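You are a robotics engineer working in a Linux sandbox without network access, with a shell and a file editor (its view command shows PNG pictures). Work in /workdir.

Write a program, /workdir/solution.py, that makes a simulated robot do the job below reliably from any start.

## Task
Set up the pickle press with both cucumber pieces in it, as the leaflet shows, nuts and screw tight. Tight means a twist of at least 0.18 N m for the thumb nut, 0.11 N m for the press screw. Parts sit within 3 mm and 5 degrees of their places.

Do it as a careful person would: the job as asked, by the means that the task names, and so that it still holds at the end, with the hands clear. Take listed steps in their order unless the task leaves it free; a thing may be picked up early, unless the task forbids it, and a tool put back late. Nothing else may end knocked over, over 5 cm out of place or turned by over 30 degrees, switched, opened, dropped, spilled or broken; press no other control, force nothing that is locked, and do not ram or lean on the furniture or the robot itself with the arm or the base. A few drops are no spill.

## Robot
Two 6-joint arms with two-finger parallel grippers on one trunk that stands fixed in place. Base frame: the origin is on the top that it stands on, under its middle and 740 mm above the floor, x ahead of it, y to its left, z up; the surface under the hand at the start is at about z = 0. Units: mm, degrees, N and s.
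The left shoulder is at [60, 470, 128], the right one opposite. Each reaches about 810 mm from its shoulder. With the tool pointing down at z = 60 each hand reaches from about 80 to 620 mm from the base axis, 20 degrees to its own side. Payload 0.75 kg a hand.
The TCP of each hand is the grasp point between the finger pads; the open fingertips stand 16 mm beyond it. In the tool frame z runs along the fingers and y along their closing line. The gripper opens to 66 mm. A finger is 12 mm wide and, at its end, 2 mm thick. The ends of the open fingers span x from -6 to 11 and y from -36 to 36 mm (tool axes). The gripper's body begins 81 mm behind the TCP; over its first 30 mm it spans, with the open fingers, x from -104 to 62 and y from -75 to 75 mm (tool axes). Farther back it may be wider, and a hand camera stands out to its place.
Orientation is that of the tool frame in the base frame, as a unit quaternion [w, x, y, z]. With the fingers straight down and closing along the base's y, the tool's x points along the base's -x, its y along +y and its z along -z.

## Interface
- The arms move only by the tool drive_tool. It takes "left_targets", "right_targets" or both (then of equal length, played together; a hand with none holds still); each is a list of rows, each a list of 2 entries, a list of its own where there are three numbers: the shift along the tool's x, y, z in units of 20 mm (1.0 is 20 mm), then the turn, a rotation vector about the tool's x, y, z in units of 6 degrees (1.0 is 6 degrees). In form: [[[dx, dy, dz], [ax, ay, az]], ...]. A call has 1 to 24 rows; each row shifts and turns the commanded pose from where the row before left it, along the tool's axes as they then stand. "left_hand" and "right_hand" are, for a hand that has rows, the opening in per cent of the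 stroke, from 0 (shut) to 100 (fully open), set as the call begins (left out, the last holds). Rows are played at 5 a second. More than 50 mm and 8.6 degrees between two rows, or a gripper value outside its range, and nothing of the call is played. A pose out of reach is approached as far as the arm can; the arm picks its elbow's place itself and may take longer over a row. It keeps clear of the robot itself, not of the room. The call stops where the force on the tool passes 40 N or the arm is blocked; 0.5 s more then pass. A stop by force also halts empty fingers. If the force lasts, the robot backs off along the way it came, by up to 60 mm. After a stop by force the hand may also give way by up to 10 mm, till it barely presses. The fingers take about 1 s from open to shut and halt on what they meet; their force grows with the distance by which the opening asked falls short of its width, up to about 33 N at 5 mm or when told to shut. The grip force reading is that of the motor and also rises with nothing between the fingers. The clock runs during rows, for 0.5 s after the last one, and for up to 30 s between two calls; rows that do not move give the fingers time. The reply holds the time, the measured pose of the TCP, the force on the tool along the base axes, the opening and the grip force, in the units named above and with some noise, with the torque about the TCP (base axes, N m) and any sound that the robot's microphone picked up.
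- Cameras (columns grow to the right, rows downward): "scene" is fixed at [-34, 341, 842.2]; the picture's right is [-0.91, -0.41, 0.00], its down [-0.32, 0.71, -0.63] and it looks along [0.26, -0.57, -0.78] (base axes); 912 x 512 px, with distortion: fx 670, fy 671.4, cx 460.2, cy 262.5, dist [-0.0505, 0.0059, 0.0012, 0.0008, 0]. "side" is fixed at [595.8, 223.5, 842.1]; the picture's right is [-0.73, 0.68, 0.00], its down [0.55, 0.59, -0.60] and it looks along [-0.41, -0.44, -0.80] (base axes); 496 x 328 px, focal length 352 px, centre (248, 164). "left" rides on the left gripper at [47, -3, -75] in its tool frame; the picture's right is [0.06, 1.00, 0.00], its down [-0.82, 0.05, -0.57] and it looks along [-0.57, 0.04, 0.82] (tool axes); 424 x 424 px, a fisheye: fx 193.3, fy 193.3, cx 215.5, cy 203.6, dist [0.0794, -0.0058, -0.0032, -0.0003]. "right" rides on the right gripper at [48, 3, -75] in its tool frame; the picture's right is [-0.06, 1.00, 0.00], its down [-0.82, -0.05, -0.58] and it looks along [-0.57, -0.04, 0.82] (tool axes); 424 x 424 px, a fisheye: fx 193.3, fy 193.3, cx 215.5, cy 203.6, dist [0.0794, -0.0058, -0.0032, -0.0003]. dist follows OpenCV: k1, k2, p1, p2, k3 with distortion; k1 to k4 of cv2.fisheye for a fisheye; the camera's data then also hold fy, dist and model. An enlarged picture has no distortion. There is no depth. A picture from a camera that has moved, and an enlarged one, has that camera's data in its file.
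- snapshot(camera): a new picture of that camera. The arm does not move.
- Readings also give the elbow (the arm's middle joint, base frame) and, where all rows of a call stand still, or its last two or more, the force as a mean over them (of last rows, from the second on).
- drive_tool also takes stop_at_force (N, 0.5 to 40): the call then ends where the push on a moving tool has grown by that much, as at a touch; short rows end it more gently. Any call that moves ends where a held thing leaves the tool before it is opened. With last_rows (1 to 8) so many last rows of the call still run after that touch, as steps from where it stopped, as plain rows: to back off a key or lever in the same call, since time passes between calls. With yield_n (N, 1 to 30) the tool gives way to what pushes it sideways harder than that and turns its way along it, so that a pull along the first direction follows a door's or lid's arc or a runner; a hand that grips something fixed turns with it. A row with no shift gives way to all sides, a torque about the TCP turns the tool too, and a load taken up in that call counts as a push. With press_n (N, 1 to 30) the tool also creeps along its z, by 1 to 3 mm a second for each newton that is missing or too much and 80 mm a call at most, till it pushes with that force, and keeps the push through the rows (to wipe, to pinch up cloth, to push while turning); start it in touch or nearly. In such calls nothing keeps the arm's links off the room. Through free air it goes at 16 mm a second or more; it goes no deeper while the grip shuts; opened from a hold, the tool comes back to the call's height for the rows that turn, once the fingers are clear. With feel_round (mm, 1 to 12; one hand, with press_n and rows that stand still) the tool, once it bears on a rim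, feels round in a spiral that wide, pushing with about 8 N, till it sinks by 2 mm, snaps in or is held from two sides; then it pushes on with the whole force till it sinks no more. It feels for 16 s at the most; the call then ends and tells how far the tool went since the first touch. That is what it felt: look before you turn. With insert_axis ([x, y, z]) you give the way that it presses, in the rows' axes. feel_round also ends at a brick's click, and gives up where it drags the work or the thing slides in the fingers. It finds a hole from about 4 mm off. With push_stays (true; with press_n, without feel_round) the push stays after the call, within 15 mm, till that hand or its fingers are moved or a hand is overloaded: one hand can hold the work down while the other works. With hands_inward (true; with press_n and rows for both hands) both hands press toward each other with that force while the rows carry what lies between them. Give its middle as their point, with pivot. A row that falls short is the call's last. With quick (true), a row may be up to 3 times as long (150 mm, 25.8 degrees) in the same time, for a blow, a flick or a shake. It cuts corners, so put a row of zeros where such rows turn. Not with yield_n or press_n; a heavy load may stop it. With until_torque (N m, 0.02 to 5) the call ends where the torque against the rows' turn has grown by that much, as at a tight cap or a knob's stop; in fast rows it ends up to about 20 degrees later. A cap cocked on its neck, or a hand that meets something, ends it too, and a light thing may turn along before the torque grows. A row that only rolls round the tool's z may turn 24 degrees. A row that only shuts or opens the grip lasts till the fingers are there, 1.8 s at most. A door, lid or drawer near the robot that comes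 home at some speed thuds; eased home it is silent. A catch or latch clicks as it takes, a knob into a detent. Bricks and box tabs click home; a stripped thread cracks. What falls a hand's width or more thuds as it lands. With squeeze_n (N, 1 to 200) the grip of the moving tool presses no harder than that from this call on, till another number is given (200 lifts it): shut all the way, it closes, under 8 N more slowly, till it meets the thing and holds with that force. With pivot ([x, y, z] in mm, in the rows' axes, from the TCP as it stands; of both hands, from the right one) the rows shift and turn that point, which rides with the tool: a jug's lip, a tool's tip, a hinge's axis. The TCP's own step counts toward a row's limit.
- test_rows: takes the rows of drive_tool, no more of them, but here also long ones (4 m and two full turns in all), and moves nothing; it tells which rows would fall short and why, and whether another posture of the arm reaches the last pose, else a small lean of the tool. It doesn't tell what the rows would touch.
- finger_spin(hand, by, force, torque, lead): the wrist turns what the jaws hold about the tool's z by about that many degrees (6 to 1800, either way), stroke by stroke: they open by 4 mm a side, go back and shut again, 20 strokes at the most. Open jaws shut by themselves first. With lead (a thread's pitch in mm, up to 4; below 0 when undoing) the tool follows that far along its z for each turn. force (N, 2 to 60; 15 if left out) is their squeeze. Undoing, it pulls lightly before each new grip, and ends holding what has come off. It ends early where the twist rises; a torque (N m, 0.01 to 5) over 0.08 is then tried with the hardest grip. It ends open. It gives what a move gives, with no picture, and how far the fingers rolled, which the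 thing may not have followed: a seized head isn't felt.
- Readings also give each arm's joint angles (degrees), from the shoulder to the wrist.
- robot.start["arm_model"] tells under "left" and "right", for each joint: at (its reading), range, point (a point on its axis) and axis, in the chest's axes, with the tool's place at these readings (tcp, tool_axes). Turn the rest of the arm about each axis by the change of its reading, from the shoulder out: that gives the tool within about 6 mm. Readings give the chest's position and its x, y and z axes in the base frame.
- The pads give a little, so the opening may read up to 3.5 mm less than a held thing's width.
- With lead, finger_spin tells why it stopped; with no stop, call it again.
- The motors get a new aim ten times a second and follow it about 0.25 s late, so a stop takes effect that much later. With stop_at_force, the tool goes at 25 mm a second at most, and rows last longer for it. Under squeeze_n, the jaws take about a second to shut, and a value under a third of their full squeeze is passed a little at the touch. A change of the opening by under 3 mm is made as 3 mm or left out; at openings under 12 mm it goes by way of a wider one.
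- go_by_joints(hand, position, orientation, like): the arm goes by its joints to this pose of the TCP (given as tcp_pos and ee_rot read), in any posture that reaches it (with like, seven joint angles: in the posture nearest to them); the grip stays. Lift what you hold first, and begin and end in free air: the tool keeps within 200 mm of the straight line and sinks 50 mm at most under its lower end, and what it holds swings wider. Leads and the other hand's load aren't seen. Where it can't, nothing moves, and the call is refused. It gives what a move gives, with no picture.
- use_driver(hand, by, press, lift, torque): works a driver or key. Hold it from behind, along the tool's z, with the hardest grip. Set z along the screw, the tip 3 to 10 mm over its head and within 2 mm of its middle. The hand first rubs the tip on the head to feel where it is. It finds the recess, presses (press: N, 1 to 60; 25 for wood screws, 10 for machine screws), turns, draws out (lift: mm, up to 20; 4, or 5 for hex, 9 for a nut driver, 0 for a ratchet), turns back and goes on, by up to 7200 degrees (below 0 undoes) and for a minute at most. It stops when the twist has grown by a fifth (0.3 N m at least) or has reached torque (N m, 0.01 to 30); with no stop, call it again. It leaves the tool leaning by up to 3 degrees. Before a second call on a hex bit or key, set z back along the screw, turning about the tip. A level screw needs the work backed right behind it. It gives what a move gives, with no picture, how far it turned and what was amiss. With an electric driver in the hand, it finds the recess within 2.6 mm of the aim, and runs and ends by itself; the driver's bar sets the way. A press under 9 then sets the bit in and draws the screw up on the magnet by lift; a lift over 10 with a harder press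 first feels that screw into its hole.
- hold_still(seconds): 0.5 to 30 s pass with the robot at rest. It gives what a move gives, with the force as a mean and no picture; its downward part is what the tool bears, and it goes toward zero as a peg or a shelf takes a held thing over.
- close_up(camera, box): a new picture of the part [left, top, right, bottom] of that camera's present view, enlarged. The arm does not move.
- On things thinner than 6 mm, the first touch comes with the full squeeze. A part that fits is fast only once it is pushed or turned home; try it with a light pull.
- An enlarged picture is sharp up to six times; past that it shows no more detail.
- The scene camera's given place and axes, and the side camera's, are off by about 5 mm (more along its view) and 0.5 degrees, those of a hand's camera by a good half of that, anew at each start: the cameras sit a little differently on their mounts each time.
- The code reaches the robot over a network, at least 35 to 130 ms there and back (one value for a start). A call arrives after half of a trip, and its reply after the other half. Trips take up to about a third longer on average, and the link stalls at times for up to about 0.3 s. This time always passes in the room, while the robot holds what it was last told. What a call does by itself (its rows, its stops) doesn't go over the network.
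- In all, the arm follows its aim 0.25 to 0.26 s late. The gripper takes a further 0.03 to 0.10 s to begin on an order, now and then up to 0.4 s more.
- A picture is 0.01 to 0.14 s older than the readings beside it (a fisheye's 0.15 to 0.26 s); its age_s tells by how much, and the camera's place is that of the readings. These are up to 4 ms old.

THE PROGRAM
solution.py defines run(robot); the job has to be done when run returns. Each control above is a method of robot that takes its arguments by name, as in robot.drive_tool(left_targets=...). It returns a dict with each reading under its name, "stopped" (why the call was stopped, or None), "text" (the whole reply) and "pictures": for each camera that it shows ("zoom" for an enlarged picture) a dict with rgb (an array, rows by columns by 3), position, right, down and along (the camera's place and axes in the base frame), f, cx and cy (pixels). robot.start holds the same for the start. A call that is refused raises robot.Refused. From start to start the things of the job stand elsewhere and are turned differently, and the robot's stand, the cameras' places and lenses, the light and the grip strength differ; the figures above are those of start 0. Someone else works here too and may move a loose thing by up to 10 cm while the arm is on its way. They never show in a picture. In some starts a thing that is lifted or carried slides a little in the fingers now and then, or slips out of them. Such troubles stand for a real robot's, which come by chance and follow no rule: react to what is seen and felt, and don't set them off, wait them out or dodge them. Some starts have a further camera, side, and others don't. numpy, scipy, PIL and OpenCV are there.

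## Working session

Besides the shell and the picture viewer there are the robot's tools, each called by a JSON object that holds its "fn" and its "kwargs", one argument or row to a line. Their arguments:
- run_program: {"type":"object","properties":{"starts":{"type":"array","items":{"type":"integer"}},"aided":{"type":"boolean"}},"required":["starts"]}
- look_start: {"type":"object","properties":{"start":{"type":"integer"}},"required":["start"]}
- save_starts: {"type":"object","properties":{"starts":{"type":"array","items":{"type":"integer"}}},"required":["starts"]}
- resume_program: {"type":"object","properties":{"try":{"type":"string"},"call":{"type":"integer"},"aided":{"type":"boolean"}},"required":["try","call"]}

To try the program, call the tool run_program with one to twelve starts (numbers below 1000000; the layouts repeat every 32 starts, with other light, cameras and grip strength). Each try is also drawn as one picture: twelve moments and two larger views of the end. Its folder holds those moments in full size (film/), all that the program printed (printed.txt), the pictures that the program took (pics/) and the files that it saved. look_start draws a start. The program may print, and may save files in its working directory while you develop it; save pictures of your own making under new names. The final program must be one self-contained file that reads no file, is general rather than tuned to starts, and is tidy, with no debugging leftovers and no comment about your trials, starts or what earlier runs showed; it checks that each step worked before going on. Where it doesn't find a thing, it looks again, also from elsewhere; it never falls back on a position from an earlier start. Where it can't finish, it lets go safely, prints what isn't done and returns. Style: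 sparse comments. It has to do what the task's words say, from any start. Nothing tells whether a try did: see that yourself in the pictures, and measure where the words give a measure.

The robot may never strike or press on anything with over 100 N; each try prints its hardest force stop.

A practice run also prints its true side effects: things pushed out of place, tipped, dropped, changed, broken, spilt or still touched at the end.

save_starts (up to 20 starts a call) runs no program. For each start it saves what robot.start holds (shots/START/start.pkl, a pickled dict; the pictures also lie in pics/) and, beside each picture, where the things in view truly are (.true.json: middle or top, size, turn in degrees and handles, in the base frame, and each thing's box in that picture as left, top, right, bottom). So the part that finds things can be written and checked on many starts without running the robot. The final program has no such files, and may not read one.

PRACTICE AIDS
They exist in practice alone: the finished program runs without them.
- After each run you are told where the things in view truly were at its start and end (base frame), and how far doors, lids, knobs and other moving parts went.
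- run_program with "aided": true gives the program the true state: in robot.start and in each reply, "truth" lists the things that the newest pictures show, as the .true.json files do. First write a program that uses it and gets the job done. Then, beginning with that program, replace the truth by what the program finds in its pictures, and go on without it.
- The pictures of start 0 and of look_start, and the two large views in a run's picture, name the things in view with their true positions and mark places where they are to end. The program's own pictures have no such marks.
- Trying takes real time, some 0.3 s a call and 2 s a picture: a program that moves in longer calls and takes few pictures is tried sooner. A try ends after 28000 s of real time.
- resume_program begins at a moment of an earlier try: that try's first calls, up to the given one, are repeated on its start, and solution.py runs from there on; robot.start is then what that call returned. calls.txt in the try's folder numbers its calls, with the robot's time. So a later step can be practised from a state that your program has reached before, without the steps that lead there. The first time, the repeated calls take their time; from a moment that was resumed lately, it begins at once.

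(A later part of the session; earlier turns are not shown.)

```bash
cd /workdir && cat src/85_thread.py src/90_steps.py
```

```text
# ---------------------------------------------------------------- turning threads

SWEEP, ROLL_STIFFNESS, TIGHT = 162.0, 0.19, 0.32
PAD = vec(0, 0, 11)
ON_THREAD = vec(3, 3, 1.5, 0.3, 0.3, 0.1)

# Height of the pads' middle on the part, the fingers' opening, the part's width, its pitch, and its height when home.
Thread = namedtuple("Thread", "level opening width pitch home")
THREADS = {"nut": Thread(11.5, 44, 28, 1.25, NUT_END), "screw": Thread(0, 58, 42, 4.0, SCREW_END)}


class Turner(Handler):
    """Runs a nut or screw down its thread, stroke by stroke."""

    @staticmethod
    def axle(arm, thing):
        """The hand's pose on the part, as upright as the arm can reach."""
        middle = thing.p + (0, 0, THREADS[thing.kind].level)
        for lean in range(0, 10, 2):
            T = flat(*middle, heading(middle - arm.shoulder)) @ turn(y=-lean) @ DOWN @ pose(-PAD)
            if arm.reaches(shift(z=4) @ T, 2):
                break
        return arm.rolled(T)

    @staticmethod
    def seated(arm, thing):
        return -4 < arm.width - THREADS[thing.kind].width < 5

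    def height(self, thing):
        """How far the part has still to go down."""
        return thing.p[2] - self.room.frame.p[2] - THREADS[thing.kind].home

    def sight(self, arm, thing):
        """Finds the part on its thread; where it has moved, the frame has gone with it."""
        view, before = arm.look(), flat(*thing.p, 0)
        scanned = scan(view, Thing(thing.kind, before), (), 18, 1.5)
        seen = self.refit([view], thing, [(before, ON_THREAD, 4), (scanned, ON_THREAD, 3)])
        self.move_frame(shift(*(thing.p - before[:3, 3])[:2]))
        return seen

    def regrip(self, arm, thing, roll, squeeze):
        """Opens, rolls the hand back, looks where the part is and takes it again."""
        thread, arm.held = THREADS[thing.kind], None
        if not arm.aim_known:
            arm.fingers(thread.opening)
            arm.regain_aim()
        rows = [STILL] + arm.resting_rows(shift(z=1) @ self.axle(arm, thing))
        arm.drive(rows + arm.rolling_rows(roll - arm.aim[5]) + [STILL], thread.opening)
        if not self.sight(arm, thing):
            return False
        arm.settle(self.axle(arm, thing), vec(2, 2, 2.5, 2, 2, 9), 2, PAD)
        arm.drive([STILL] + arm.leading_rows([arm.dip(shift(z=-thread.pitch) @ arm.T, PAD)], 20)[0], 0, squeeze_n=squeeze)
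        return self.seated(arm, thing)

    def stroke(self, arm, thing):
        """One sweep of the wrist, slower near the end of the thread; tells whether it went all the way."""
        begin, pitch = arm.q[5], THREADS[thing.kind].pitch
        free = arm.drive(arm.rolling_rows(SWEEP - arm.aim[5], 14 if self.height(thing) < pitch + 1 else 23.5), until_torque=0.12)
        thing.T = shift(z=pitch * (begin - arm.q[5]) / 360) @ thing.T
        return free

    def tighten(self, arm, thing):
        """Turns on by small steps until the wrist feels the twist; tells whether it did."""
        felt, slack = 0.0, arm.aim[5] - arm.q[5]
        while arm.aim[5] < 60 and arm.drive(arm.rolling_rows((1.5 * TIGHT - felt) / ROLL_STIFFNESS)) and self.seated(arm, thing):
            felt = max(0, arm.twist + ROLL_STIFFNESS * (arm.aim[5] - arm.q[5] - slack)) / 2
            if felt > TIGHT:
                return True
        return False

    def straddle(self, arm, thing):
        """Brings the open fingers down beside a part that sits on its thread."""
        self.use(arm)
        T = self.axle(arm, thing)
        arm.travel(arm.within_reach(T @ turn(z=-arm.q[5]) @ shift(z=-HOVER)), OPEN, still=4)
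        return self.sight(arm, thing) and arm.go(self.axle(arm, thing), pace=15)

    def screw_down(self, arm, thing):
        """Turns the part until it is tight; tells whether it came to that."""
        if not (arm.held or self.straddle(arm, thing)):
            return False
        for count in range(12):
            if not any(self.regrip(arm, thing, -SWEEP, 12) for _ in range(2)):
                break
            if not self.stroke(arm, thing) or count > 8:
                if any(self.regrip(arm, thing, 0, 200) for _ in range(2)) and self.tighten(arm, thing):
                    return True
        return False

    def fasten(self, arm, thing):
        """Runs a part home from the start of its thread; tells whether it stayed on the thread."""
        for _ in range(5):
            tight = self.screw_down(arm, thing)
            self.let_go(arm, THREADS[thing.kind], 18)
            self.check(arm, thing, thing.T, ON_THREAD)
            x, y, z = apply(inv(self.room.frame.T), thing.p)
            if np.hypot(abs(x) - POST_X * (thing.kind == "nut"), y) > 6 or z < SHOULDER_Z:
                return False
            if tight and self.height(thing) < 4:
                return True
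        raise Failed(f"the {thing.kind} does not get tight")


# ---------------------------------------------------------------- the leaflet's steps

class Job(Turner):
    def one(self, kind):
        return self.room.all(kind)[0]

    def seat_dish(self):
        dish = self.one("dish")

        def put(arm, grip, goal):
            goal = self.build_in(arm, grip, goal, 25, SEAT_TOP - SEAT_Z, FAIR * (0.9, 0.9, 1, 1, 1, 0.6), 8)
            self.let_go(arm, grip, 18)
            off = self.check(arm, dish, goal)
            return norm(off[:2]) < 2.8 and off[2] < 3 and norm(off[3:]) < 2.5

        self.bring(dish, lambda: halves(self.room.frame.T @ shift(z=SEAT_Z)), put)

    def load_cucumbers(self):
        dish = self.one("dish")
        for cucumber in self.room.all("cucumber"):
            def goals():
                first = [apply(inv(dish.T), t.p)[1] for t in self.placed if t.kind == "cucumber"]
                sides = [-np.copysign(1, first[0])] if first else [-1, 1]
                return [dish.T @ shift(0, 17 * s, DISH_FLOOR + CUCUMBER_R + 4) @ turn(x=s * roll) @ turn(z=flip) @ turn(y=90)
                        for s in sides for roll in (10, 24, 38) for flip in (0, 180)]

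            def put(arm, grip, goal):
                goal = self.build_in(arm, grip, goal, 62, 46, FAIR * 1.6, 14)
                self.let_go(arm, grip, 5)
                self.check(arm, cucumber, goal, vec(8, 8, 3, 4, 4, 8))
                x, y, z = apply(inv(dish.T), cucumber.p)
                return abs(x) < 20 and abs(y) < 30 and z < DISH_FLOOR + CUCUMBER_R + 5

            self.bring(cucumber, goals, put)

    def lay_lid(self):
        dish, lid = self.one("dish"), self.one("lid")

        def put(arm, grip, goal):
            goal = self.build_in(arm, grip, goal, 35, 17, FAIR, 6)
            self.let_go(arm, grip)
            off = self.check(arm, lid, goal)
            return norm(off[:2]) < 3 and off[2] < 4 and norm(off[3:]) < 5

        self.bring(lid, lambda: halves(dish.T @ shift(z=DISH_FLOOR + 2 * CUCUMBER_R)), put)

    def fit_yoke(self):
        yoke = self.one("yoke")

        def put(arm, grip, goal):
            goal = self.build_in(arm, grip, goal, 55, STUD_TOP - SHOULDER_Z, FINE * (1.2, 1.2, 1, 0.7, 0.7, 0.17), 12)
            self.let_go(arm, grip)
            off = self.check(arm, yoke, goal)
            return norm(off[:2]) < 3 and off[2] < 3 and norm(off[3:]) < 3

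        self.bring(yoke, lambda: halves(self.room.frame.T @ shift(z=SHOULDER_Z)), put)

    def tighten_nuts(self):
        frame = self.room.frame
        for nut in self.room.all("nut"):
            def goals():
                first = [apply(inv(frame.T), t.p)[0] for t in self.placed if t.kind == "nut"]
                sides = [-np.copysign(1, first[0])] if first else [-1, 1]
                return [frame.T @ flat(POST_X * s, 0, NUT_START, yaw) for s in sides for yaw in range(0, 360, 45)]

            def put(arm, grip, goal):
                nut.T = self.build_in(arm, grip, goal, 30, STUD_TOP - NUT_START, FINE * 1.2, 4.5, 20)
                return self.fasten(arm, nut)

            self.bring(nut, goals, put)

    def tighten_screw(self):
        screw, yoke = self.one("screw"), self.one("yoke")
        self.guide = yoke

        def put(arm, grip, goal):
            goal = self.build_in(arm, grip, goal, 20, 4.5, FINE * (1.2, 1.2, 1, 2, 2, 2), 2.5)
            self.let_go(arm, grip, 18)
            if norm(self.check(arm, screw, goal, ON_THREAD)[:3]) > 6:
                return False
            return self.fasten(min(self.arms, key=lambda a: norm(a.shoulder - screw.p)), screw)

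        self.bring(screw, lambda: [yoke.T @ flat(0, 0, SCREW_START - SHOULDER_Z, yaw) for yaw in range(0, 360, 15)], put)

    def abandon(self):
        """Puts down what a hand still holds and takes the hands away."""
        for arm in self.arms:
            try:
                if arm.held:
                    self.put_down(arm, arm.grip)
                arm.held = None
                arm.fingers(OPEN)
                arm.go(arm.within_reach(arm.T @ shift(z=-30)), learn=False)
                self.park(arm)
            except (Failed, Retry, self.robot.Refused) as error:
                print(f"The {arm.name} hand could not be taken away: {error}.")


def run(robot):
    job = Job(robot)
    steps = [("find the parts", job.survey), ("seat the dish", job.seat_dish), ("lay in the cucumbers", job.load_cucumbers),
             ("lay on the lid", job.lay_lid), ("fit the yoke", job.fit_yoke), ("tighten the nuts", job.tighten_nuts),
             ("tighten the press screw", job.tighten_screw)]
    for done, (_, step) in enumerate(steps):
        try:
            step()
        except (Failed, robot.Refused) as error:
            print(f"Stopped: {error}. Not done: {', '.join(name for name, _ in steps[done:])}.")
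            job.abandon()
            return
    for arm in job.arms:
        job.park(arm)
    print("The pickle press is set up.")
```

```bash
cd /workdir && cat src/80_handle.py
```

```text
# ---------------------------------------------------------------- picking and placing

IN_HAND = vec(1.5, 0.8, 0.8, 1.0, 1.5, 1.5)
SLID = vec(6, 1.0, 6, 4, 12, 4)
FOLLOW = vec(6, 6, 1.5, 0.3, 0.3, 3)
SEATED, ASKEW = vec(3, 3, 0.5, 0.3, 0.3, 3), vec(6, 6, 6, 5, 5, 6)
TRIALS = ((0, 0), (0, 0), (1, 1), (-1, -1), (1, -1), (-1, 1))


class Handler(Survey):
    """Takes parts from where they lie to where they belong."""

    def __init__(self, robot):
        super().__init__(robot)
        self.placed, self.guide = [], None

    def use(self, arm):
        for other in self.arms:
            if other is not arm:
                self.park(other)

    def refit(self, views, thing, guesses=None, axes=np.eye(3)):
        """Fits the thing anew from guesses (pose, spread, reach); a later one has to do clearly better to count."""
        best, others = None, self.room.without(thing)
        for T, sigma, reach in guesses or [(thing.T, thing.sigma, 8)]:
            trial = Thing(thing.kind, T, sigma)
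            trial.axes = axes
            fit(views, [trial], np.geomspace(reach, 1.1, 2 + int(np.log2(reach))), others)
            if trial.support > 0.45 and trial.seen > (1.15 * best.seen if best else 11):
                best = trial
                if best.support > 0.85 and best.seen > 25:
                    break
        if best:
            thing.T, thing.support, thing.seen = best.T, best.support, best.seen
        return bool(best)

    def spot(self, thing, views, area):
        """Looks for a loose part in these views."""
        others = self.room.without(thing)
        for found in find(thing.kind, views, others, area)[:1]:
            if found.support > 0.5:
                thing.T, thing.sigma = found.T, found.sigma
                return True
        return False

    def search(self, thing, arm):
        """Looks for a part that has gone: near its last place first, then all over the table."""
        for yaw in (0, 70, -70):
            T = arm.vantage(thing.p * (1, 1, 0), 240, yaw)
            if T is not None:
                arm.travel(T, OPEN, still=4)
                if self.spot(thing, [arm.look()], around(thing.p, 200)):
                    return
        for seeker in sorted(self.arms, key=lambda a: a is not arm):
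            self.use(seeker)
            if self.spot(thing, [self.lookout(seeker, *place) for place in LOOKOUTS], TABLE):
                return
        raise Failed(f"the {thing.kind} was not found")

    def refresh(self, view, but):
        """Follows the loose things in a view that may have been moved."""
        for thing in self.room.without(self.room.frame, *self.placed, *but):
            if view.shows(view.project(apply(thing.T, thing.skin()))).mean() > 0.7 and apart(view.T, thing.T) < 260:
                trial = Thing(thing.kind, thing.T, thing.sigma)
                fit([view], [trial], (4, 2), self.room.without(thing))
                if trial.support < 0.35:
                    self.spot(thing, [view], around(thing.p, 140))

    def close_look(self, arm, thing):
        wide = arm.look()
        return [wide, arm.magnify(wide, apply(thing.T, thing.skin()))]

    def pick(self, arm, thing, grip):
        self.use(arm)
        planned = thing.T
        arm.travel(arm.within_reach(thing.T @ grip.G @ shift(z=-HOVER)), OPEN, still=4)
        views = self.close_look(arm, thing)
        if not self.refit(views, thing):
            if not self.spot(thing, views[:1], around(thing.p, 150)):
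                self.search(thing, arm)
            raise Retry
        self.refresh(views[0], [thing])
        T = thing.T @ grip.G
        if apart(planned, thing.T) > 6 or awkwardness(arm, T, grip.opening, [thing]) == np.inf:
            raise Retry
        above = arm.within_reach(T @ shift(z=-min(HOVER, apply(thing.T, thing.skin())[:, 2].max() - T[2, 3] + 22)))
        arm.go(above, opening=grip.opening)
        arm.settle(above, vec(1.5, 1.5, 6, 2, 2, 2), 3)
        free = arm.go(T, pace=15) and norm(between(arm.T, T)[:3]) < 9
        if not (free and (arm.settle(T, vec(1.4, 1.4, 2, 2, 2, 2), 2) or arm.sink(T))):
            arm.failures.append(T)
            arm.go(arm.within_reach(T @ shift(z=-HOVER)), learn=False)
            raise Retry
        arm.fingers(0, squeeze_n=200)
        if not self.holds(arm, grip):
            arm.failures.append(T)
            self.let_go(arm, grip)
            raise Retry
        inside = inv(arm.T) @ thing.T
        inside[1, 3] -= apply(inside, grip.G[:3, 3])[1]
        arm.held, arm.grip, arm.grasp = thing, grip, inv(inside)
        if thing in self.placed:
            self.placed.remove(thing)

    @staticmethod
    def holds(arm, grip):
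        return grip.width - 8 < arm.width < grip.width + 5

    def let_go(self, arm, grip, room=12.0):
        """Opens the fingers and draws them off the part."""
        arm.held = None
        arm.fingers(max(grip.width, arm.width) + room)
        arm.go(arm.within_reach(arm.T @ shift(z=-HOVER)), pace=25, learn=False)

    def lose(self, arm, grip):
        thing = arm.held
        arm.held = None
        arm.fingers(OPEN)
        self.search(thing, arm)
        raise Retry

    def measure_grasp(self, arm, views, firm=True):
        """Takes from the views how the part sits in the fingers, where it may have slid or pivoted."""
        thing = arm.held
        pivoted = [(arm.T @ shift(z=4) @ turn(y=by) @ shift(z=-4) @ inv(arm.grasp), SLID, 10) for by in (0, -12, 12, -24, 24)]
        seen = self.refit(views, thing, [(thing.T, IN_HAND, 3)] * firm + pivoted, arm.T[:3, :3])
        arm.grasp = inv(thing.T) @ arm.T
        return seen

    def inspect(self, arm, grip):
        """Makes sure of the part in the fingers; returns the wide and the enlarged view."""
        if not self.holds(arm, grip):
            self.lose(arm, grip)
        views = self.close_look(arm, arm.held)
        if not self.measure_grasp(arm, views) and grip.width < 8:
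            self.lose(arm, grip)
        return views

    def witness(self, arm, own):
        """A hand cannot see a held part lean toward its camera, so the other hand looks from the side."""
        other = next(a for a in self.arms if a is not arm)
        self.room.hands = [Thing("hand", arm.T, solids=HULL)]
        T = other.vantage(self.guide.p + (0, 0, 35), 130, slant=45, offset=-25)
        if T is not None:
            other.travel(T, OPEN, still=4)
            self.side_look(other, arm, own)
            self.park(other)
            arm.read(other.reply)
        self.room.hands = []

    def side_look(self, other, arm, own):
        thing, guide = arm.held, self.guide
        arm.read(other.reply)
        own.q = arm.q
        own.place()
        wide = other.look()
        close = other.magnify(wide, np.vstack([apply(thing.T, thing.skin()), guide.p]))
        for view in (wide, close):
            view.mask |= view.hand_mask(arm.T, arm.width)
        seen = Thing(guide.kind, guide.T, FOLLOW)
        fit([wide, close], [seen], (10, 6, 3, 1.5, 1.1), self.room.without(guide))
        if seen.support > 0.45:
            close.lay_onto(guide, seen.T)
            self.measure_grasp(arm, [own, close], firm=False)

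    def carry(self, arm, grip, goal, height, aside=0.0):
        """Takes the held part to this height over a goal, aside so as not to hide it, and looks at it there."""
        arm.lift(12, pace=15, learn=False, still=1)
        if self.holds(arm, grip):
            arm.travel(arm.leaning(shift(z=height) @ goal @ arm.grasp @ shift(-aside)), still=4)
        return self.inspect(arm, grip)

    def lower(self, arm, goal, entry, tolerance):
        """Lets the part down to its goal, lined up where it enters, this much higher; gives the height that is left."""
        T, thing = goal @ arm.grasp, arm.held
        tip = apply(inv(arm.grasp), (0, 0, SCREW_TIP * (thing.kind == "screw")))
        over = shift(z=max(entry + 5, thing.p[2] - goal[2, 3])) @ T
        arm.go(*[over] * bool(apart(over, arm.T) > 5), shift(z=entry + 5) @ T, pace=15)
        arm.settle(shift(z=entry + 4) @ T, tolerance, tip=tip)
        if arm.sink(shift(z=max(entry - 6, -1.5)) @ T, tip, 3) and entry > 8:
            if entry > 12:
                arm.go(shift(z=-1) @ T, pace=6, learn=False)
            arm.sink(shift(z=-1) @ T, tip, 3)
        return thing.p[2] - goal[2, 3]

    def follow_frame(self, views):
        """Refits the frame, or a guide on it, as this hand sees it; all that is built goes along. Gives the change."""
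        guide = self.guide or self.room.frame
        before, others = guide.T, self.room.without(guide)
        guesses = ((scan(views[0], guide, others, reach, 4, range(-yaw, yaw + 1, 4)), FOLLOW, 6)
                   for reach, yaw in ((32, 12), (120, 32)))
        if not (self.refit(views, guide, [(before, FOLLOW, 6)]) and guide.support > 0.55):
            self.refit(views, guide, itertools.chain([(guide.T, FOLLOW, 6)], guesses))
        change, guide.T = guide.T @ inv(before), before
        self.move_frame(change)
        return change

    def move_frame(self, change):
        for thing in [self.room.frame] + self.placed:
            thing.T = change @ thing.T

    def build_in(self, arm, grip, goal, height, entry, tolerance, near=3.0, aside=0.0):
        """Takes the held part down to its goal on the frame, lifting it to look anew where it catches; gives the goal."""
        thing = arm.held
        for ahead, across in TRIALS:
            wide, close = self.carry(arm, grip, goal, height, aside)
            goal = self.follow_frame([wide] + ([arm.magnify(wide, apply(goal, thing.skin()))] if aside else [])) @ goal
            if thing.kind == "screw":
                self.witness(arm, close)
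            slid = norm(between(grip.G, arm.grasp)[3:]) > 5
            if slid and awkwardness(arm, goal @ arm.grasp, arm.width, self.room.all(thing.kind)) == np.inf:
                break
            offset = apply(turn(z=heading(goal[:3, 3] - wide.origin)), (ahead, across, 0))
            left = self.lower(arm, pose(offset) @ goal, entry, tolerance)
            if not self.holds(arm, grip):
                self.lose(arm, grip)
            if left < near:
                return goal
        self.put_down(arm, grip)
        raise Retry

    def check(self, arm, thing, goal, sigma=SEATED):
        """Looks at a part that has been set down, and tells how far off its goal it lies."""
        arm.go(arm.within_reach(shift(z=20) @ arm.T), opening=OPEN, still=4)
        views = self.close_look(arm, thing)
        goal = self.follow_frame(views[:1]) @ goal
        if not self.refit(views, thing, [(goal, sigma, 8), (thing.T, ASKEW, 12)]):
            self.search(thing, arm)
        return between(goal, thing.T)

    def set_aside(self, arm, grip, goal):
        thing = arm.held
        self.refresh(self.carry(arm, grip, goal, 25)[0], [thing])
        self.lower(arm, goal, 2, ROUGH)
        self.let_go(arm, grip)
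        thing.T = goal

    def put_down(self, arm, grip):
        """Sets the held part on a free spot of the table."""
        thing, spots = arm.held, []
        for cost, spot in free_spots(self.room, thing):
            cost += awkwardness(arm, spot @ arm.grasp, grip.opening, [thing])
            spots += [(cost, spot)] * int(cost < np.inf)
            if len(spots) > 30:
                break
        if not spots:
            raise Failed(f"there is no room to put the {thing.kind} down")
        self.set_aside(arm, grip, min(spots, key=lambda s: s[0])[1])

    def bring(self, thing, goals, put):
        """Moves the thing until put, which sets it down and checks it, is content."""
        for _ in range(10):
            try:
                move = plan(self.arms, self.room, thing, goals())
                self.pick(move.arm, thing, move.grip)
                if not move.final:
                    self.set_aside(move.arm, move.grip, move.goal)
                elif put(move.arm, move.grip, move.goal):
                    self.placed.append(thing)
                    return
            except Retry:
                continue
        raise Failed(f"the {thing.kind} could not be put in its place")
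```

```bash
cd /workdir && cat src/50_arm.py src/60_survey.py
```

```text
# ---------------------------------------------------------------- the room

class Room:
    """What is known to stand round the robot."""

    def __init__(self):
        self.parts, self.hands, self.frame = [], [], None
        self.fixtures = [Thing("trunk", pose(), solids=[(104, 104, 52, 0, 70, 0, 0), (64, 64, 32, 0, 900, 0, 0)])] + [
            Thing("mount", shift(60, y, 0), solids=[(216, 212, 85, 0, 93, 0, 0), (140, 140, 70, 0, 160, 0, 0),
                                                    (110, 90, 5, 0, 80, -110, 0)]) for y in (-470, 470)]

    def all(self, kind):
        return [t for t in self.parts if t.kind == kind]

    def without(self, *things):
        return [t for t in self.parts if t not in things]

    def edge(self):
        """The room is known to be free only a little beyond the parts and the right arm's mount."""
        return min([t.p[1] for t in self.parts] + [-470]) - 92

    def gaps(self, balls, skip=()):
        """For each obstacle, how far each set of balls keeps from it; the last is the leaflet's possible place."""
        P, r = balls[..., :3], balls[..., 3]
        x, y, z = np.moveaxis(P, -1, 0)
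        gaps = [t.distance(P) for t in self.without(*skip) + self.hands + self.fixtures]
        gaps.append(y - self.edge())
        fx, fy = self.frame.p[:2] if self.frame else (np.inf, 0)
        gaps.append(np.maximum.reduce([(fx + 88 - x) * 0.89 + z * 0.45, np.abs(y - fy) - 300, z - 270]))
        return np.minimum((np.array(gaps) - r).min(-1), 1e3)


# ---------------------------------------------------------------- moving an arm

STILL = [[0, 0, 0], [0, 0, 0]]
OPEN = 66.0
# By how much a joint's aim has to lead it, going backward and forward; its growth with reach; how far it may vary.
LAG = np.array([(-0.17, -2.22, -0.6, 0, -0.2, 0), (0.14, -0.2, 0.15, 0, -0.2, 0)])
LAG_REACH = np.array([(0, -2.1, 0, 0, 0, 0), (0, -1.1, 0, 0, 0, 0)])
LAG_RANGE = vec(0.25, 0.7, 0.8, 0.3, 0.6, 0.2)
WRIST = np.arange(6) > 2  # these joints stick and slip by coarse steps
ROUGH, FAIR, FINE = vec(2, 2, 3, 2, 2, 2), vec(0.8, 0.8, 1.5, 1, 1, 1), vec(0.4, 0.4, 1.5, 1, 1, 2)


class Arm:
    """One arm. Its joints lag behind their aim by friction and sag, which are learned as it goes."""

    def __init__(self, robot, name, room):
        self.robot, self.name, self.room = robot, name, room
        self.side = 1 if name == "left" else -1
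        self.shoulder = vec(60, 470 * self.side, 128)
        self.held = self.grip = self.grasp = self.gain = None
        self.read(robot.start)
        self.rig = Rig(self.shoulder, inv(chain(self.shoulder, self.q)[0]) @ camera_pose(robot.start["pictures"][name]))
        self.aim, self.aim_known = self.q.copy(), False
        self.lag, self.way, self.failures = LAG.copy(), np.zeros(6), []

    def read(self, reply):
        self.reply, self.width = reply, float(reply[self.name + "_gripper_width"])
        self.force, self.twist = vec(*reply[self.name + "_force"]), reply[self.name + "_ft_torque"][2]
        q = np.delete(reply[self.name + "_joint angles"], 2) * vec(-self.side, 1, 1, -self.side, 1, -self.side)
        tcp = pose(reply[self.name + "_tcp_pos"], Rotation.from_quat(np.roll(reply[self.name + "_ee_rot"], -1)).as_matrix())
        J = twists(self.shoulder, q)
        self.q = q + np.linalg.solve(J.T @ J + np.eye(6), J.T @ between(chain(self.shoulder, q)[0], tcp))
        if self.held:
            self.held.T = self.T @ inv(self.grasp)

    @property
    def T(self):
        return self.rig.tool(self.q)

    def reaches(self, T, margin=0.0):
        q = self.rig.solve(T)
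        return bool(np.all((q > Q_LOW + margin) & (q < Q_HIGH - margin))) and self.elbow_room(q) > 0

    def elbow_room(self, q):
        """How far the top of the upper arm, which swings back for near poses, keeps from the room's edge."""
        return self.shoulder[1] + UPPER * np.sin(np.radians(q[1])) * np.sin(np.radians(q[0])) - 32 - self.room.edge()

    def balls(self, q, load):
        """The hand with its load and the forearm, as balls."""
        T, _, points = chain(self.shoulder, q + self.rig.offsets(q))
        centres = np.vstack([apply(T, load[:, :3]), np.linspace(points[3], points[2], 5)[1:]])
        return np.column_stack([centres, np.r_[load[:, 3], 28, 28, 28, 35]])

    def load(self, width):
        if not self.held:
            return hand_balls(width)
        skin = apply(inv(self.grasp), self.held.skin())
        return np.vstack([hand_balls(width), np.column_stack([skin, np.zeros(len(skin))])])

    def drive(self, rows, opening=None, **options):
        """Tells whether all the rows were played."""
        if opening is not None:
            options[self.name + "_hand"] = float(np.clip(100 * opening / OPEN, 0, 100))
        for first in range(0, len(rows), 24):
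            self.read(self.robot.drive_tool(**{self.name + "_targets": rows[first:first + 24]}, **options))
            if self.reply["stopped"] or "out of reach" in self.reply["text"]:
                self.forget_aim()
                return False
        return True

    def lags(self, q):
        return self.lag + LAG_REACH * self.rig.levers(q)[0]

    def forget_aim(self):
        self.aim, self.aim_known, self.way = self.q + self.lags(self.q).mean(0), False, np.zeros(6)

    def regain_aim(self):
        """In free air: gives the arm an absolute aim again."""
        if not self.aim_known:
            aim = self.q + self.lags(self.q).mean(0)
            T = chain(self.shoulder, aim)[0]
            try:
                reply = self.robot.go_by_joints(
                    hand=self.name, position=T[:3, 3].tolist(), like=list(self.reply[self.name + "_joint angles"]),
                    orientation=np.roll(Rotation.from_matrix(T[:3, :3]).as_quat(), 1).tolist())
            except self.robot.Refused:
                return
            self.aim, self.aim_known = aim, True
            self.read(reply)

    def rows_along(self, aims, pace):
        """Rows that take the aim through these joint angles, at no more than pace mm a row."""
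        dense = [self.aim]
        for q in aims:
            dense += list(np.linspace(dense[-1], q, 2 + int(np.abs(q - dense[-1]).max() / 3))[1:])
        poses = [chain(self.shoulder, q)[0] for q in dense]
        steps = np.array([between(A, B) for A, B in zip(poses, poses[1:])])
        cost = np.max([norm(steps[:, :3], axis=1) / pace, norm(steps[:, 3:], axis=1) / 7.5,
                       np.abs(np.diff(dense, axis=0)).max(1) / 9], axis=0)
        total = np.r_[0, np.cumsum(cost + 1e-9)]
        rows, A = [], poses[0]
        for s in np.linspace(0, total[-1], 2 + int(total[-1]))[1:]:
            B = chain(self.shoulder, np.array([np.interp(s, total, column) for column in np.transpose(dense)]))[0]
            step, A = inv(A) @ B, B
            rows.append([(step[:3, 3] / 20).tolist(), (rotvec(step) / 6).tolist()])
        self.aim = dense[-1]
        return rows

    def leading_rows(self, legs, pace):
        """Rows that take the joints through the legs' angles; also which joints they use, and where these end."""
        at, used, rows = self.q.copy(), WRIST.copy(), []
        for leg in legs:
            aims = []
            for q in leg:
                moves = np.abs(q - at) > 0.02
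                self.way[moves], at[moves] = np.sign(q - at)[moves], q[moves]
                used |= moves
                aims.append(np.where(used, at + np.choose(self.way > 0, self.lags(at)), self.aim))
            rows += self.rows_along(aims, pace) + [STILL]
        return rows, used, at

    def resting_rows(self, T):
        """Rows that aim at the middle of the friction, so that the arm stays at T without creeping."""
        q = self.rig.solve(T)
        self.way = np.zeros(6)
        return self.rows_along([q + self.lags(q).mean(0)], 20)

    def rolling_rows(self, by, pace=23.5):
        count = 1 + int(abs(by) / pace)
        self.aim = self.aim + vec(0, 0, 0, 0, 0, by)
        return [[[0, 0, 0], [0, 0, by / count / 6]]] * count

    def play(self, legs, pace=40, still=2, learn=True, **options):
        rows, used, at = self.leading_rows(legs, pace)
        if not self.drive(rows + [STILL] * (still - 1), **options):
            return False
        if learn and self.aim_known:
            share = np.where(WRIST, 0.25, 0.8 * used * np.array([self.way < 0, self.way > 0]))
            self.lag = np.clip(self.lag + share * (at - self.q), LAG - LAG_RANGE, LAG + LAG_RANGE)
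        return True

    def line(self, A, B):
        steps = 1 + int(max(norm(between(A, B)[:3]) / 8, norm(between(A, B)[3:]) / 4))
        return [self.rig.solve(self.within_reach(blend(A, B, s))) for s in np.linspace(0, 1, steps + 1)[1:]]

    def within_reach(self, T, bend=Q_LOW[2]):
        """T, moved toward the shoulder or away from it, and leaned, as far as the arm needs."""
        inward = np.r_[unit((self.shoulder - T[:3, 3] + HAND * T[:3, 2])[:2]), 0]
        for _ in range(200):
            q = self.rig.solve(T)
            if q[2] <= bend or self.elbow_room(q) <= 0:
                T = shift(*inward * (1.5 if q[2] <= bend else -3)) @ T
            elif q[4] > Q_HIGH[4]:
                T = nudge(T, np.r_[0, 0, 0, -0.5 * chain(self.shoulder, q)[1][4]])
            else:
                break
        return T

    def leaning(self, T):
        """T, leaned about the TCP as far as the arm needs to reach it with ease."""
        axis = np.cross(unit((T[:3, 3] - self.shoulder) * (1, 1, 0)), (0, 0, 1))
        poses = [nudge(T, np.r_[0, 0, 0, axis * lean]) for lean in sorted(range(-30, 31, 3), key=abs)]
        return next((P for P in poses if self.reaches(P, 8)), self.within_reach(T))

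    def go(self, *poses, **options):
        return self.play([self.line(A, B) for A, B in zip((self.T,) + poses, poses)], **options)

    def miss(self, T, tip):
        """The twist that is lacking to T, and the twist that each joint gives, both at a point of the tool."""
        J, lever = twists(self.shoulder, self.q), self.T[:3, :3] @ tip
        J[:3] += np.radians(np.cross(J[3:].T, lever)).T
        return between(self.T @ pose(tip), T @ pose(tip)), J

    def settle(self, T, tolerance, rounds=6, tip=vec(0, 0, 16)):
        """Small moves, each by those joints that promise the least error, until the tool is at T."""
        for left in range(rounds, -1, -1):
            error, J = self.miss(T, tip)
            error, J, options = error / tolerance, J / tolerance[:, None], []
            if np.abs(error).max() < 1 or not left:
                return bool(np.abs(error).max() < 1)
            for use in itertools.product((0, 1), repeat=6):
                K = J * use
                dq = np.linalg.solve(K.T @ K + 1e-3 * np.eye(6), K.T @ error)
                jitter = np.where(WRIST, 0.15, 0.04 + 0.08 * np.ptp(LAG, axis=0) * (dq * self.way < 0))
                options.append((norm(error - K @ dq) ** 2 + norm(K * jitter) ** 2, dq))
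            if not self.play([[self.q + min(options[1:], key=lambda o: o[0])[1]]]):
                return False

    def dip(self, T, tip):
        """The leg of a short move of a point of the tool to its place in T, with the wrist held still."""
        error, J = self.miss(T, tip)
        step = np.r_[np.linalg.solve(J[:3, :3], error[:3]), 0, 0, 0]
        return [self.q + step * share for share in (0.5, 1)]

    def sink(self, T, tip=vec(0, 0, 16), near=2.5):
        """Goes down to T, pushing harder while it stays short; tells whether it got there."""
        for more in (0, 3, 7):
            if -self.miss(T, tip)[0][2] < near or not self.play([self.dip(shift(z=-more) @ T, tip)], pace=5, learn=False):
                break
        return -self.miss(T, tip)[0][2] < near

    def rolled(self, T):
        """T, turned about its z to where the last joint stands now."""
        return T @ turn(z=self.q[5] - self.rig.solve(T)[5])

    def route(self, T, width):
        """The lowest way up, over and down to T that keeps clear of everything."""
        here, load, best = self.T, self.load(width), None
        for z in np.arange(min(max(here[2, 3], T[2, 3]), 260), 345, 20):
            A, B = (self.within_reach(shift(z=max(0, z - P[2, 3])) @ P, Q_LOW[2] + 10) for P in (here, T))
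            a, b = self.rig.solve(A), self.rig.solve(B)
            over = list(np.linspace(a, b, 2 + int(np.abs(b - a).max() / 3)))[1:]
            legs = [self.line(here, A)] * int(apart(here, A) + A[2, 3] - here[2, 3] > 3) + [over]
            legs += [self.line(B, T)] * int(norm(between(B, T)) > 0.01)
            path = [self.q] + [q for leg in legs for q in leg]
            balls = np.array([self.balls(q, load) for q in path])
            gaps = np.vstack([self.room.gaps(balls, [self.held]), (balls[..., 2] - balls[..., 3]).min(1)])
            need = np.minimum(24, np.minimum(gaps[:, 0], gaps[:, -1]) - 3)
            lack = max((need - gaps.min(1)).max(), 10 * np.max(path[1:] - Q_HIGH), -5 - min(map(self.elbow_room, path)))
            if best is None or lack < best[0] - 1:
                best = lack, legs
            if lack <= 0:
                break
        return best[1]

    def travel(self, T, opening=None, still=2):
        """Goes to T through free air, more slowly after a stop; it ends early where it loses its load."""
        width = self.width
        for pace in (32 if self.held else 45, 20, 12):
            self.regain_aim()
            if self.play(self.route(T, max(self.width, opening or 0)), pace, still, opening=opening):
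                return
            if self.held and self.width < width / 2:
                return
            self.lift(30, pace=15, learn=False)
        raise Failed(f"the {self.name} arm is held up on its way")

    def lift(self, height, **options):
        return self.go(shift(z=height) @ self.T, **options)

    def fingers(self, opening, **options):
        self.drive([STILL] * 2, opening, **options)

    def look(self):
        view = View(self.robot.snapshot(camera=self.name)["pictures"][self.name], self.rig, self.q, self.width)
        self.gain = view.gain
        return view

    def magnify(self, view, points):
        """An enlarged picture of that part of the view which holds the points."""
        uv = np.clip(view.project(points), 0, view.size - 1)
        half = np.clip(np.ptp(uv, axis=0).max() / 2 + 8, 36, 150)
        middle = np.clip((uv.min(0) + uv.max(0)) / 2, half, view.size - 1 - half)
        reply = self.robot.close_up(camera=self.name, box=[int(v) for v in np.r_[middle - half, middle + half]])
        return View(reply["pictures"]["zoom"], self.rig, self.q, self.width, self.gain)

    def vantage(self, point, distance, yaw=0.0, sway=0.0, slant=0.0, offset=35.0):
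        """A clear pose with the point in the open part of the picture; the tool leans if it has to."""
        outward, load = heading(point - self.shoulder), self.load(OPEN)
        for lean, extra, more in itertools.product(sorted(range(-35, 50, 7), key=abs), (0, 40, 80), (0, 30, -30)):
            R = turn(z=outward) @ turn(y=-slant - lean) @ turn(x=sway) @ turn(z=yaw + more) @ DOWN
            T = pose(point) @ R @ shift(-offset, 0, -distance - extra)
            if self.reaches(T, 8) and self.room.gaps(self.balls(self.rig.solve(T), load), [self.held]).min() > 15:
                return T
        return None


# ---------------------------------------------------------------- getting to know the table

WANTED = (("cucumber", 2), ("board", 1), ("screw", 1), ("yoke", 1), ("lid", 1), ("stand", 1), ("nut", 2), ("dish", 1),
          ("cartridge", 1))
SLACK = vec(0.15, 0.15, 0.15, 0.06, 0.06, 0.06)
# Places to look at (x, y toward the arm's own side, the hand's turn) so that the whole table is seen.
LOOKOUTS = ((310, 300, -30), (370, 430, 50), (180, 290, 0), (150, 140, -30), (330, 130, 20))


class Survey:
    """Finds the parts, and with them how each arm and camera truly lies."""

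    def __init__(self, robot):
        self.robot, self.room = robot, Room()
        self.arms = [Arm(robot, name, self.room) for name in ("right", "left")]
        self.views = []

    @staticmethod
    def lookout(arm, x, y, yaw):
        arm.travel(arm.vantage(vec(x, y * arm.side, 0), 270, -yaw * arm.side), OPEN, still=4)
        return arm.look()

    @staticmethod
    def park(arm):
        T = shift(300, 390 * arm.side, 290) @ DOWN
        if norm(between(arm.T, T)[:3]) > 40:
            arm.travel(T, OPEN)

    @staticmethod
    def locate_camera(arm, wide):
        """Takes the camera's place on the hand from where the open fingers show."""
        for _ in range(3):
            view = arm.magnify(wide, apply(wide.tool, [(4, y, 16) for y in (-42, 42)]))
            fingers = Fingers(view)
            fit([view], [fingers], (10, 6, 3, 1.5, 1))
            if fingers.support > 0.7:
                arm.rig.x[8:11] -= (inv(view.tool) @ fingers.T)[:3, 3]
                arm.rig.mean[8:11], arm.rig.sigma[8:11] = arm.rig.x[8:11], 0.4
                break
            arm.go(arm.T @ turn(z=25), still=4)
        wide.place()
        wide.mask = wide.hand_mask(wide.tool, wide.width)

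    def sight_frame(self, view):
        area = around(self.room.frame.p, 220) if self.room.frame else TABLE
        for score, x, y, yaw in candidates("frame", [view], (), area, 0, 2):
            frame = Thing("frame", flat(x, y, 0, yaw), vec(30, 30, 20, 5, 5, 20))
            fit([view], [frame], (20, 12, 6, 3, 2))
            if score > 0.5 and frame.support > 0.8 and frame.seen > 110:
                return frame
        return None

    def add_frame_view(self, view):
        """Lays the view onto the frame, then lets the arm's figures take up the difference."""
        seen, room = self.sight_frame(view), self.room
        if seen is None:
            return False
        if room.frame is None:
            room.frame = Thing("frame", flat(*seen.p[:2], 0, heading(seen.T[:3, 0])))
            room.parts.append(room.frame)
        view.lay_onto(room.frame, nearest(halves(seen.T), room.frame.T))
        self.views.append(view)
        fit(self.views, [room.frame], (3, 2), slack=SLACK, calibrate=True)
        return True

    def calibrate(self, arm):
        spare = []
        for place in LOOKOUTS:
            spare.append(self.lookout(arm, *place))
            if len(spare) == 1:
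                self.locate_camera(arm, spare[0])
            if self.room.frame or self.add_frame_view(spare[-1]):
                break
        else:
            raise Failed("the press frame was not found")
        good = 0
        for yaw, sway, distance in ((0, 0, 250), (65, 16, 230), (-65, -16, 230), (-20, 20, 210), (20, -20, 270),
                                    (90, 0, 260), (-90, 0, 260), (0, 0, 300)):
            T = arm.vantage(self.room.frame.p, distance, yaw, sway)
            if T is not None and good < 5 and T[2, 3] > 170:
                arm.travel(T, still=4)
                good += self.add_frame_view(arm.look())
        if good < 3:
            raise Failed(f"the {arm.name} hand's camera did not get a clear view of the frame")
        spare += [self.lookout(arm, *place) for place in LOOKOUTS[len(spare):][::-1]]
        self.park(arm)
        return [v for v in spare if v not in self.views]

    def survey(self):
        for arm in self.arms:
            self.park(arm)
        spare = [view for arm in self.arms for view in self.calibrate(arm)]
        for view in spare:
            view.place()
        self.views += spare
        room = self.room
        for kind, count in WANTED:
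            for _ in range(count):
                room.parts += find(kind, self.views, room.parts, count=3)[:1]
        marks = [t for t in room.parts if t.kind in ("frame", "dish", "lid", "yoke", "stand", "cucumber") and t.support > 0.5]
        fit(self.views, marks, (6, 3, 2, 1.5), room.parts, SLACK, calibrate=True)
        for thing in room.without(*marks):
            fit(best_views(self.views, thing, 4), [thing], (6, 3, 2), room.parts)
        self.views = []
```

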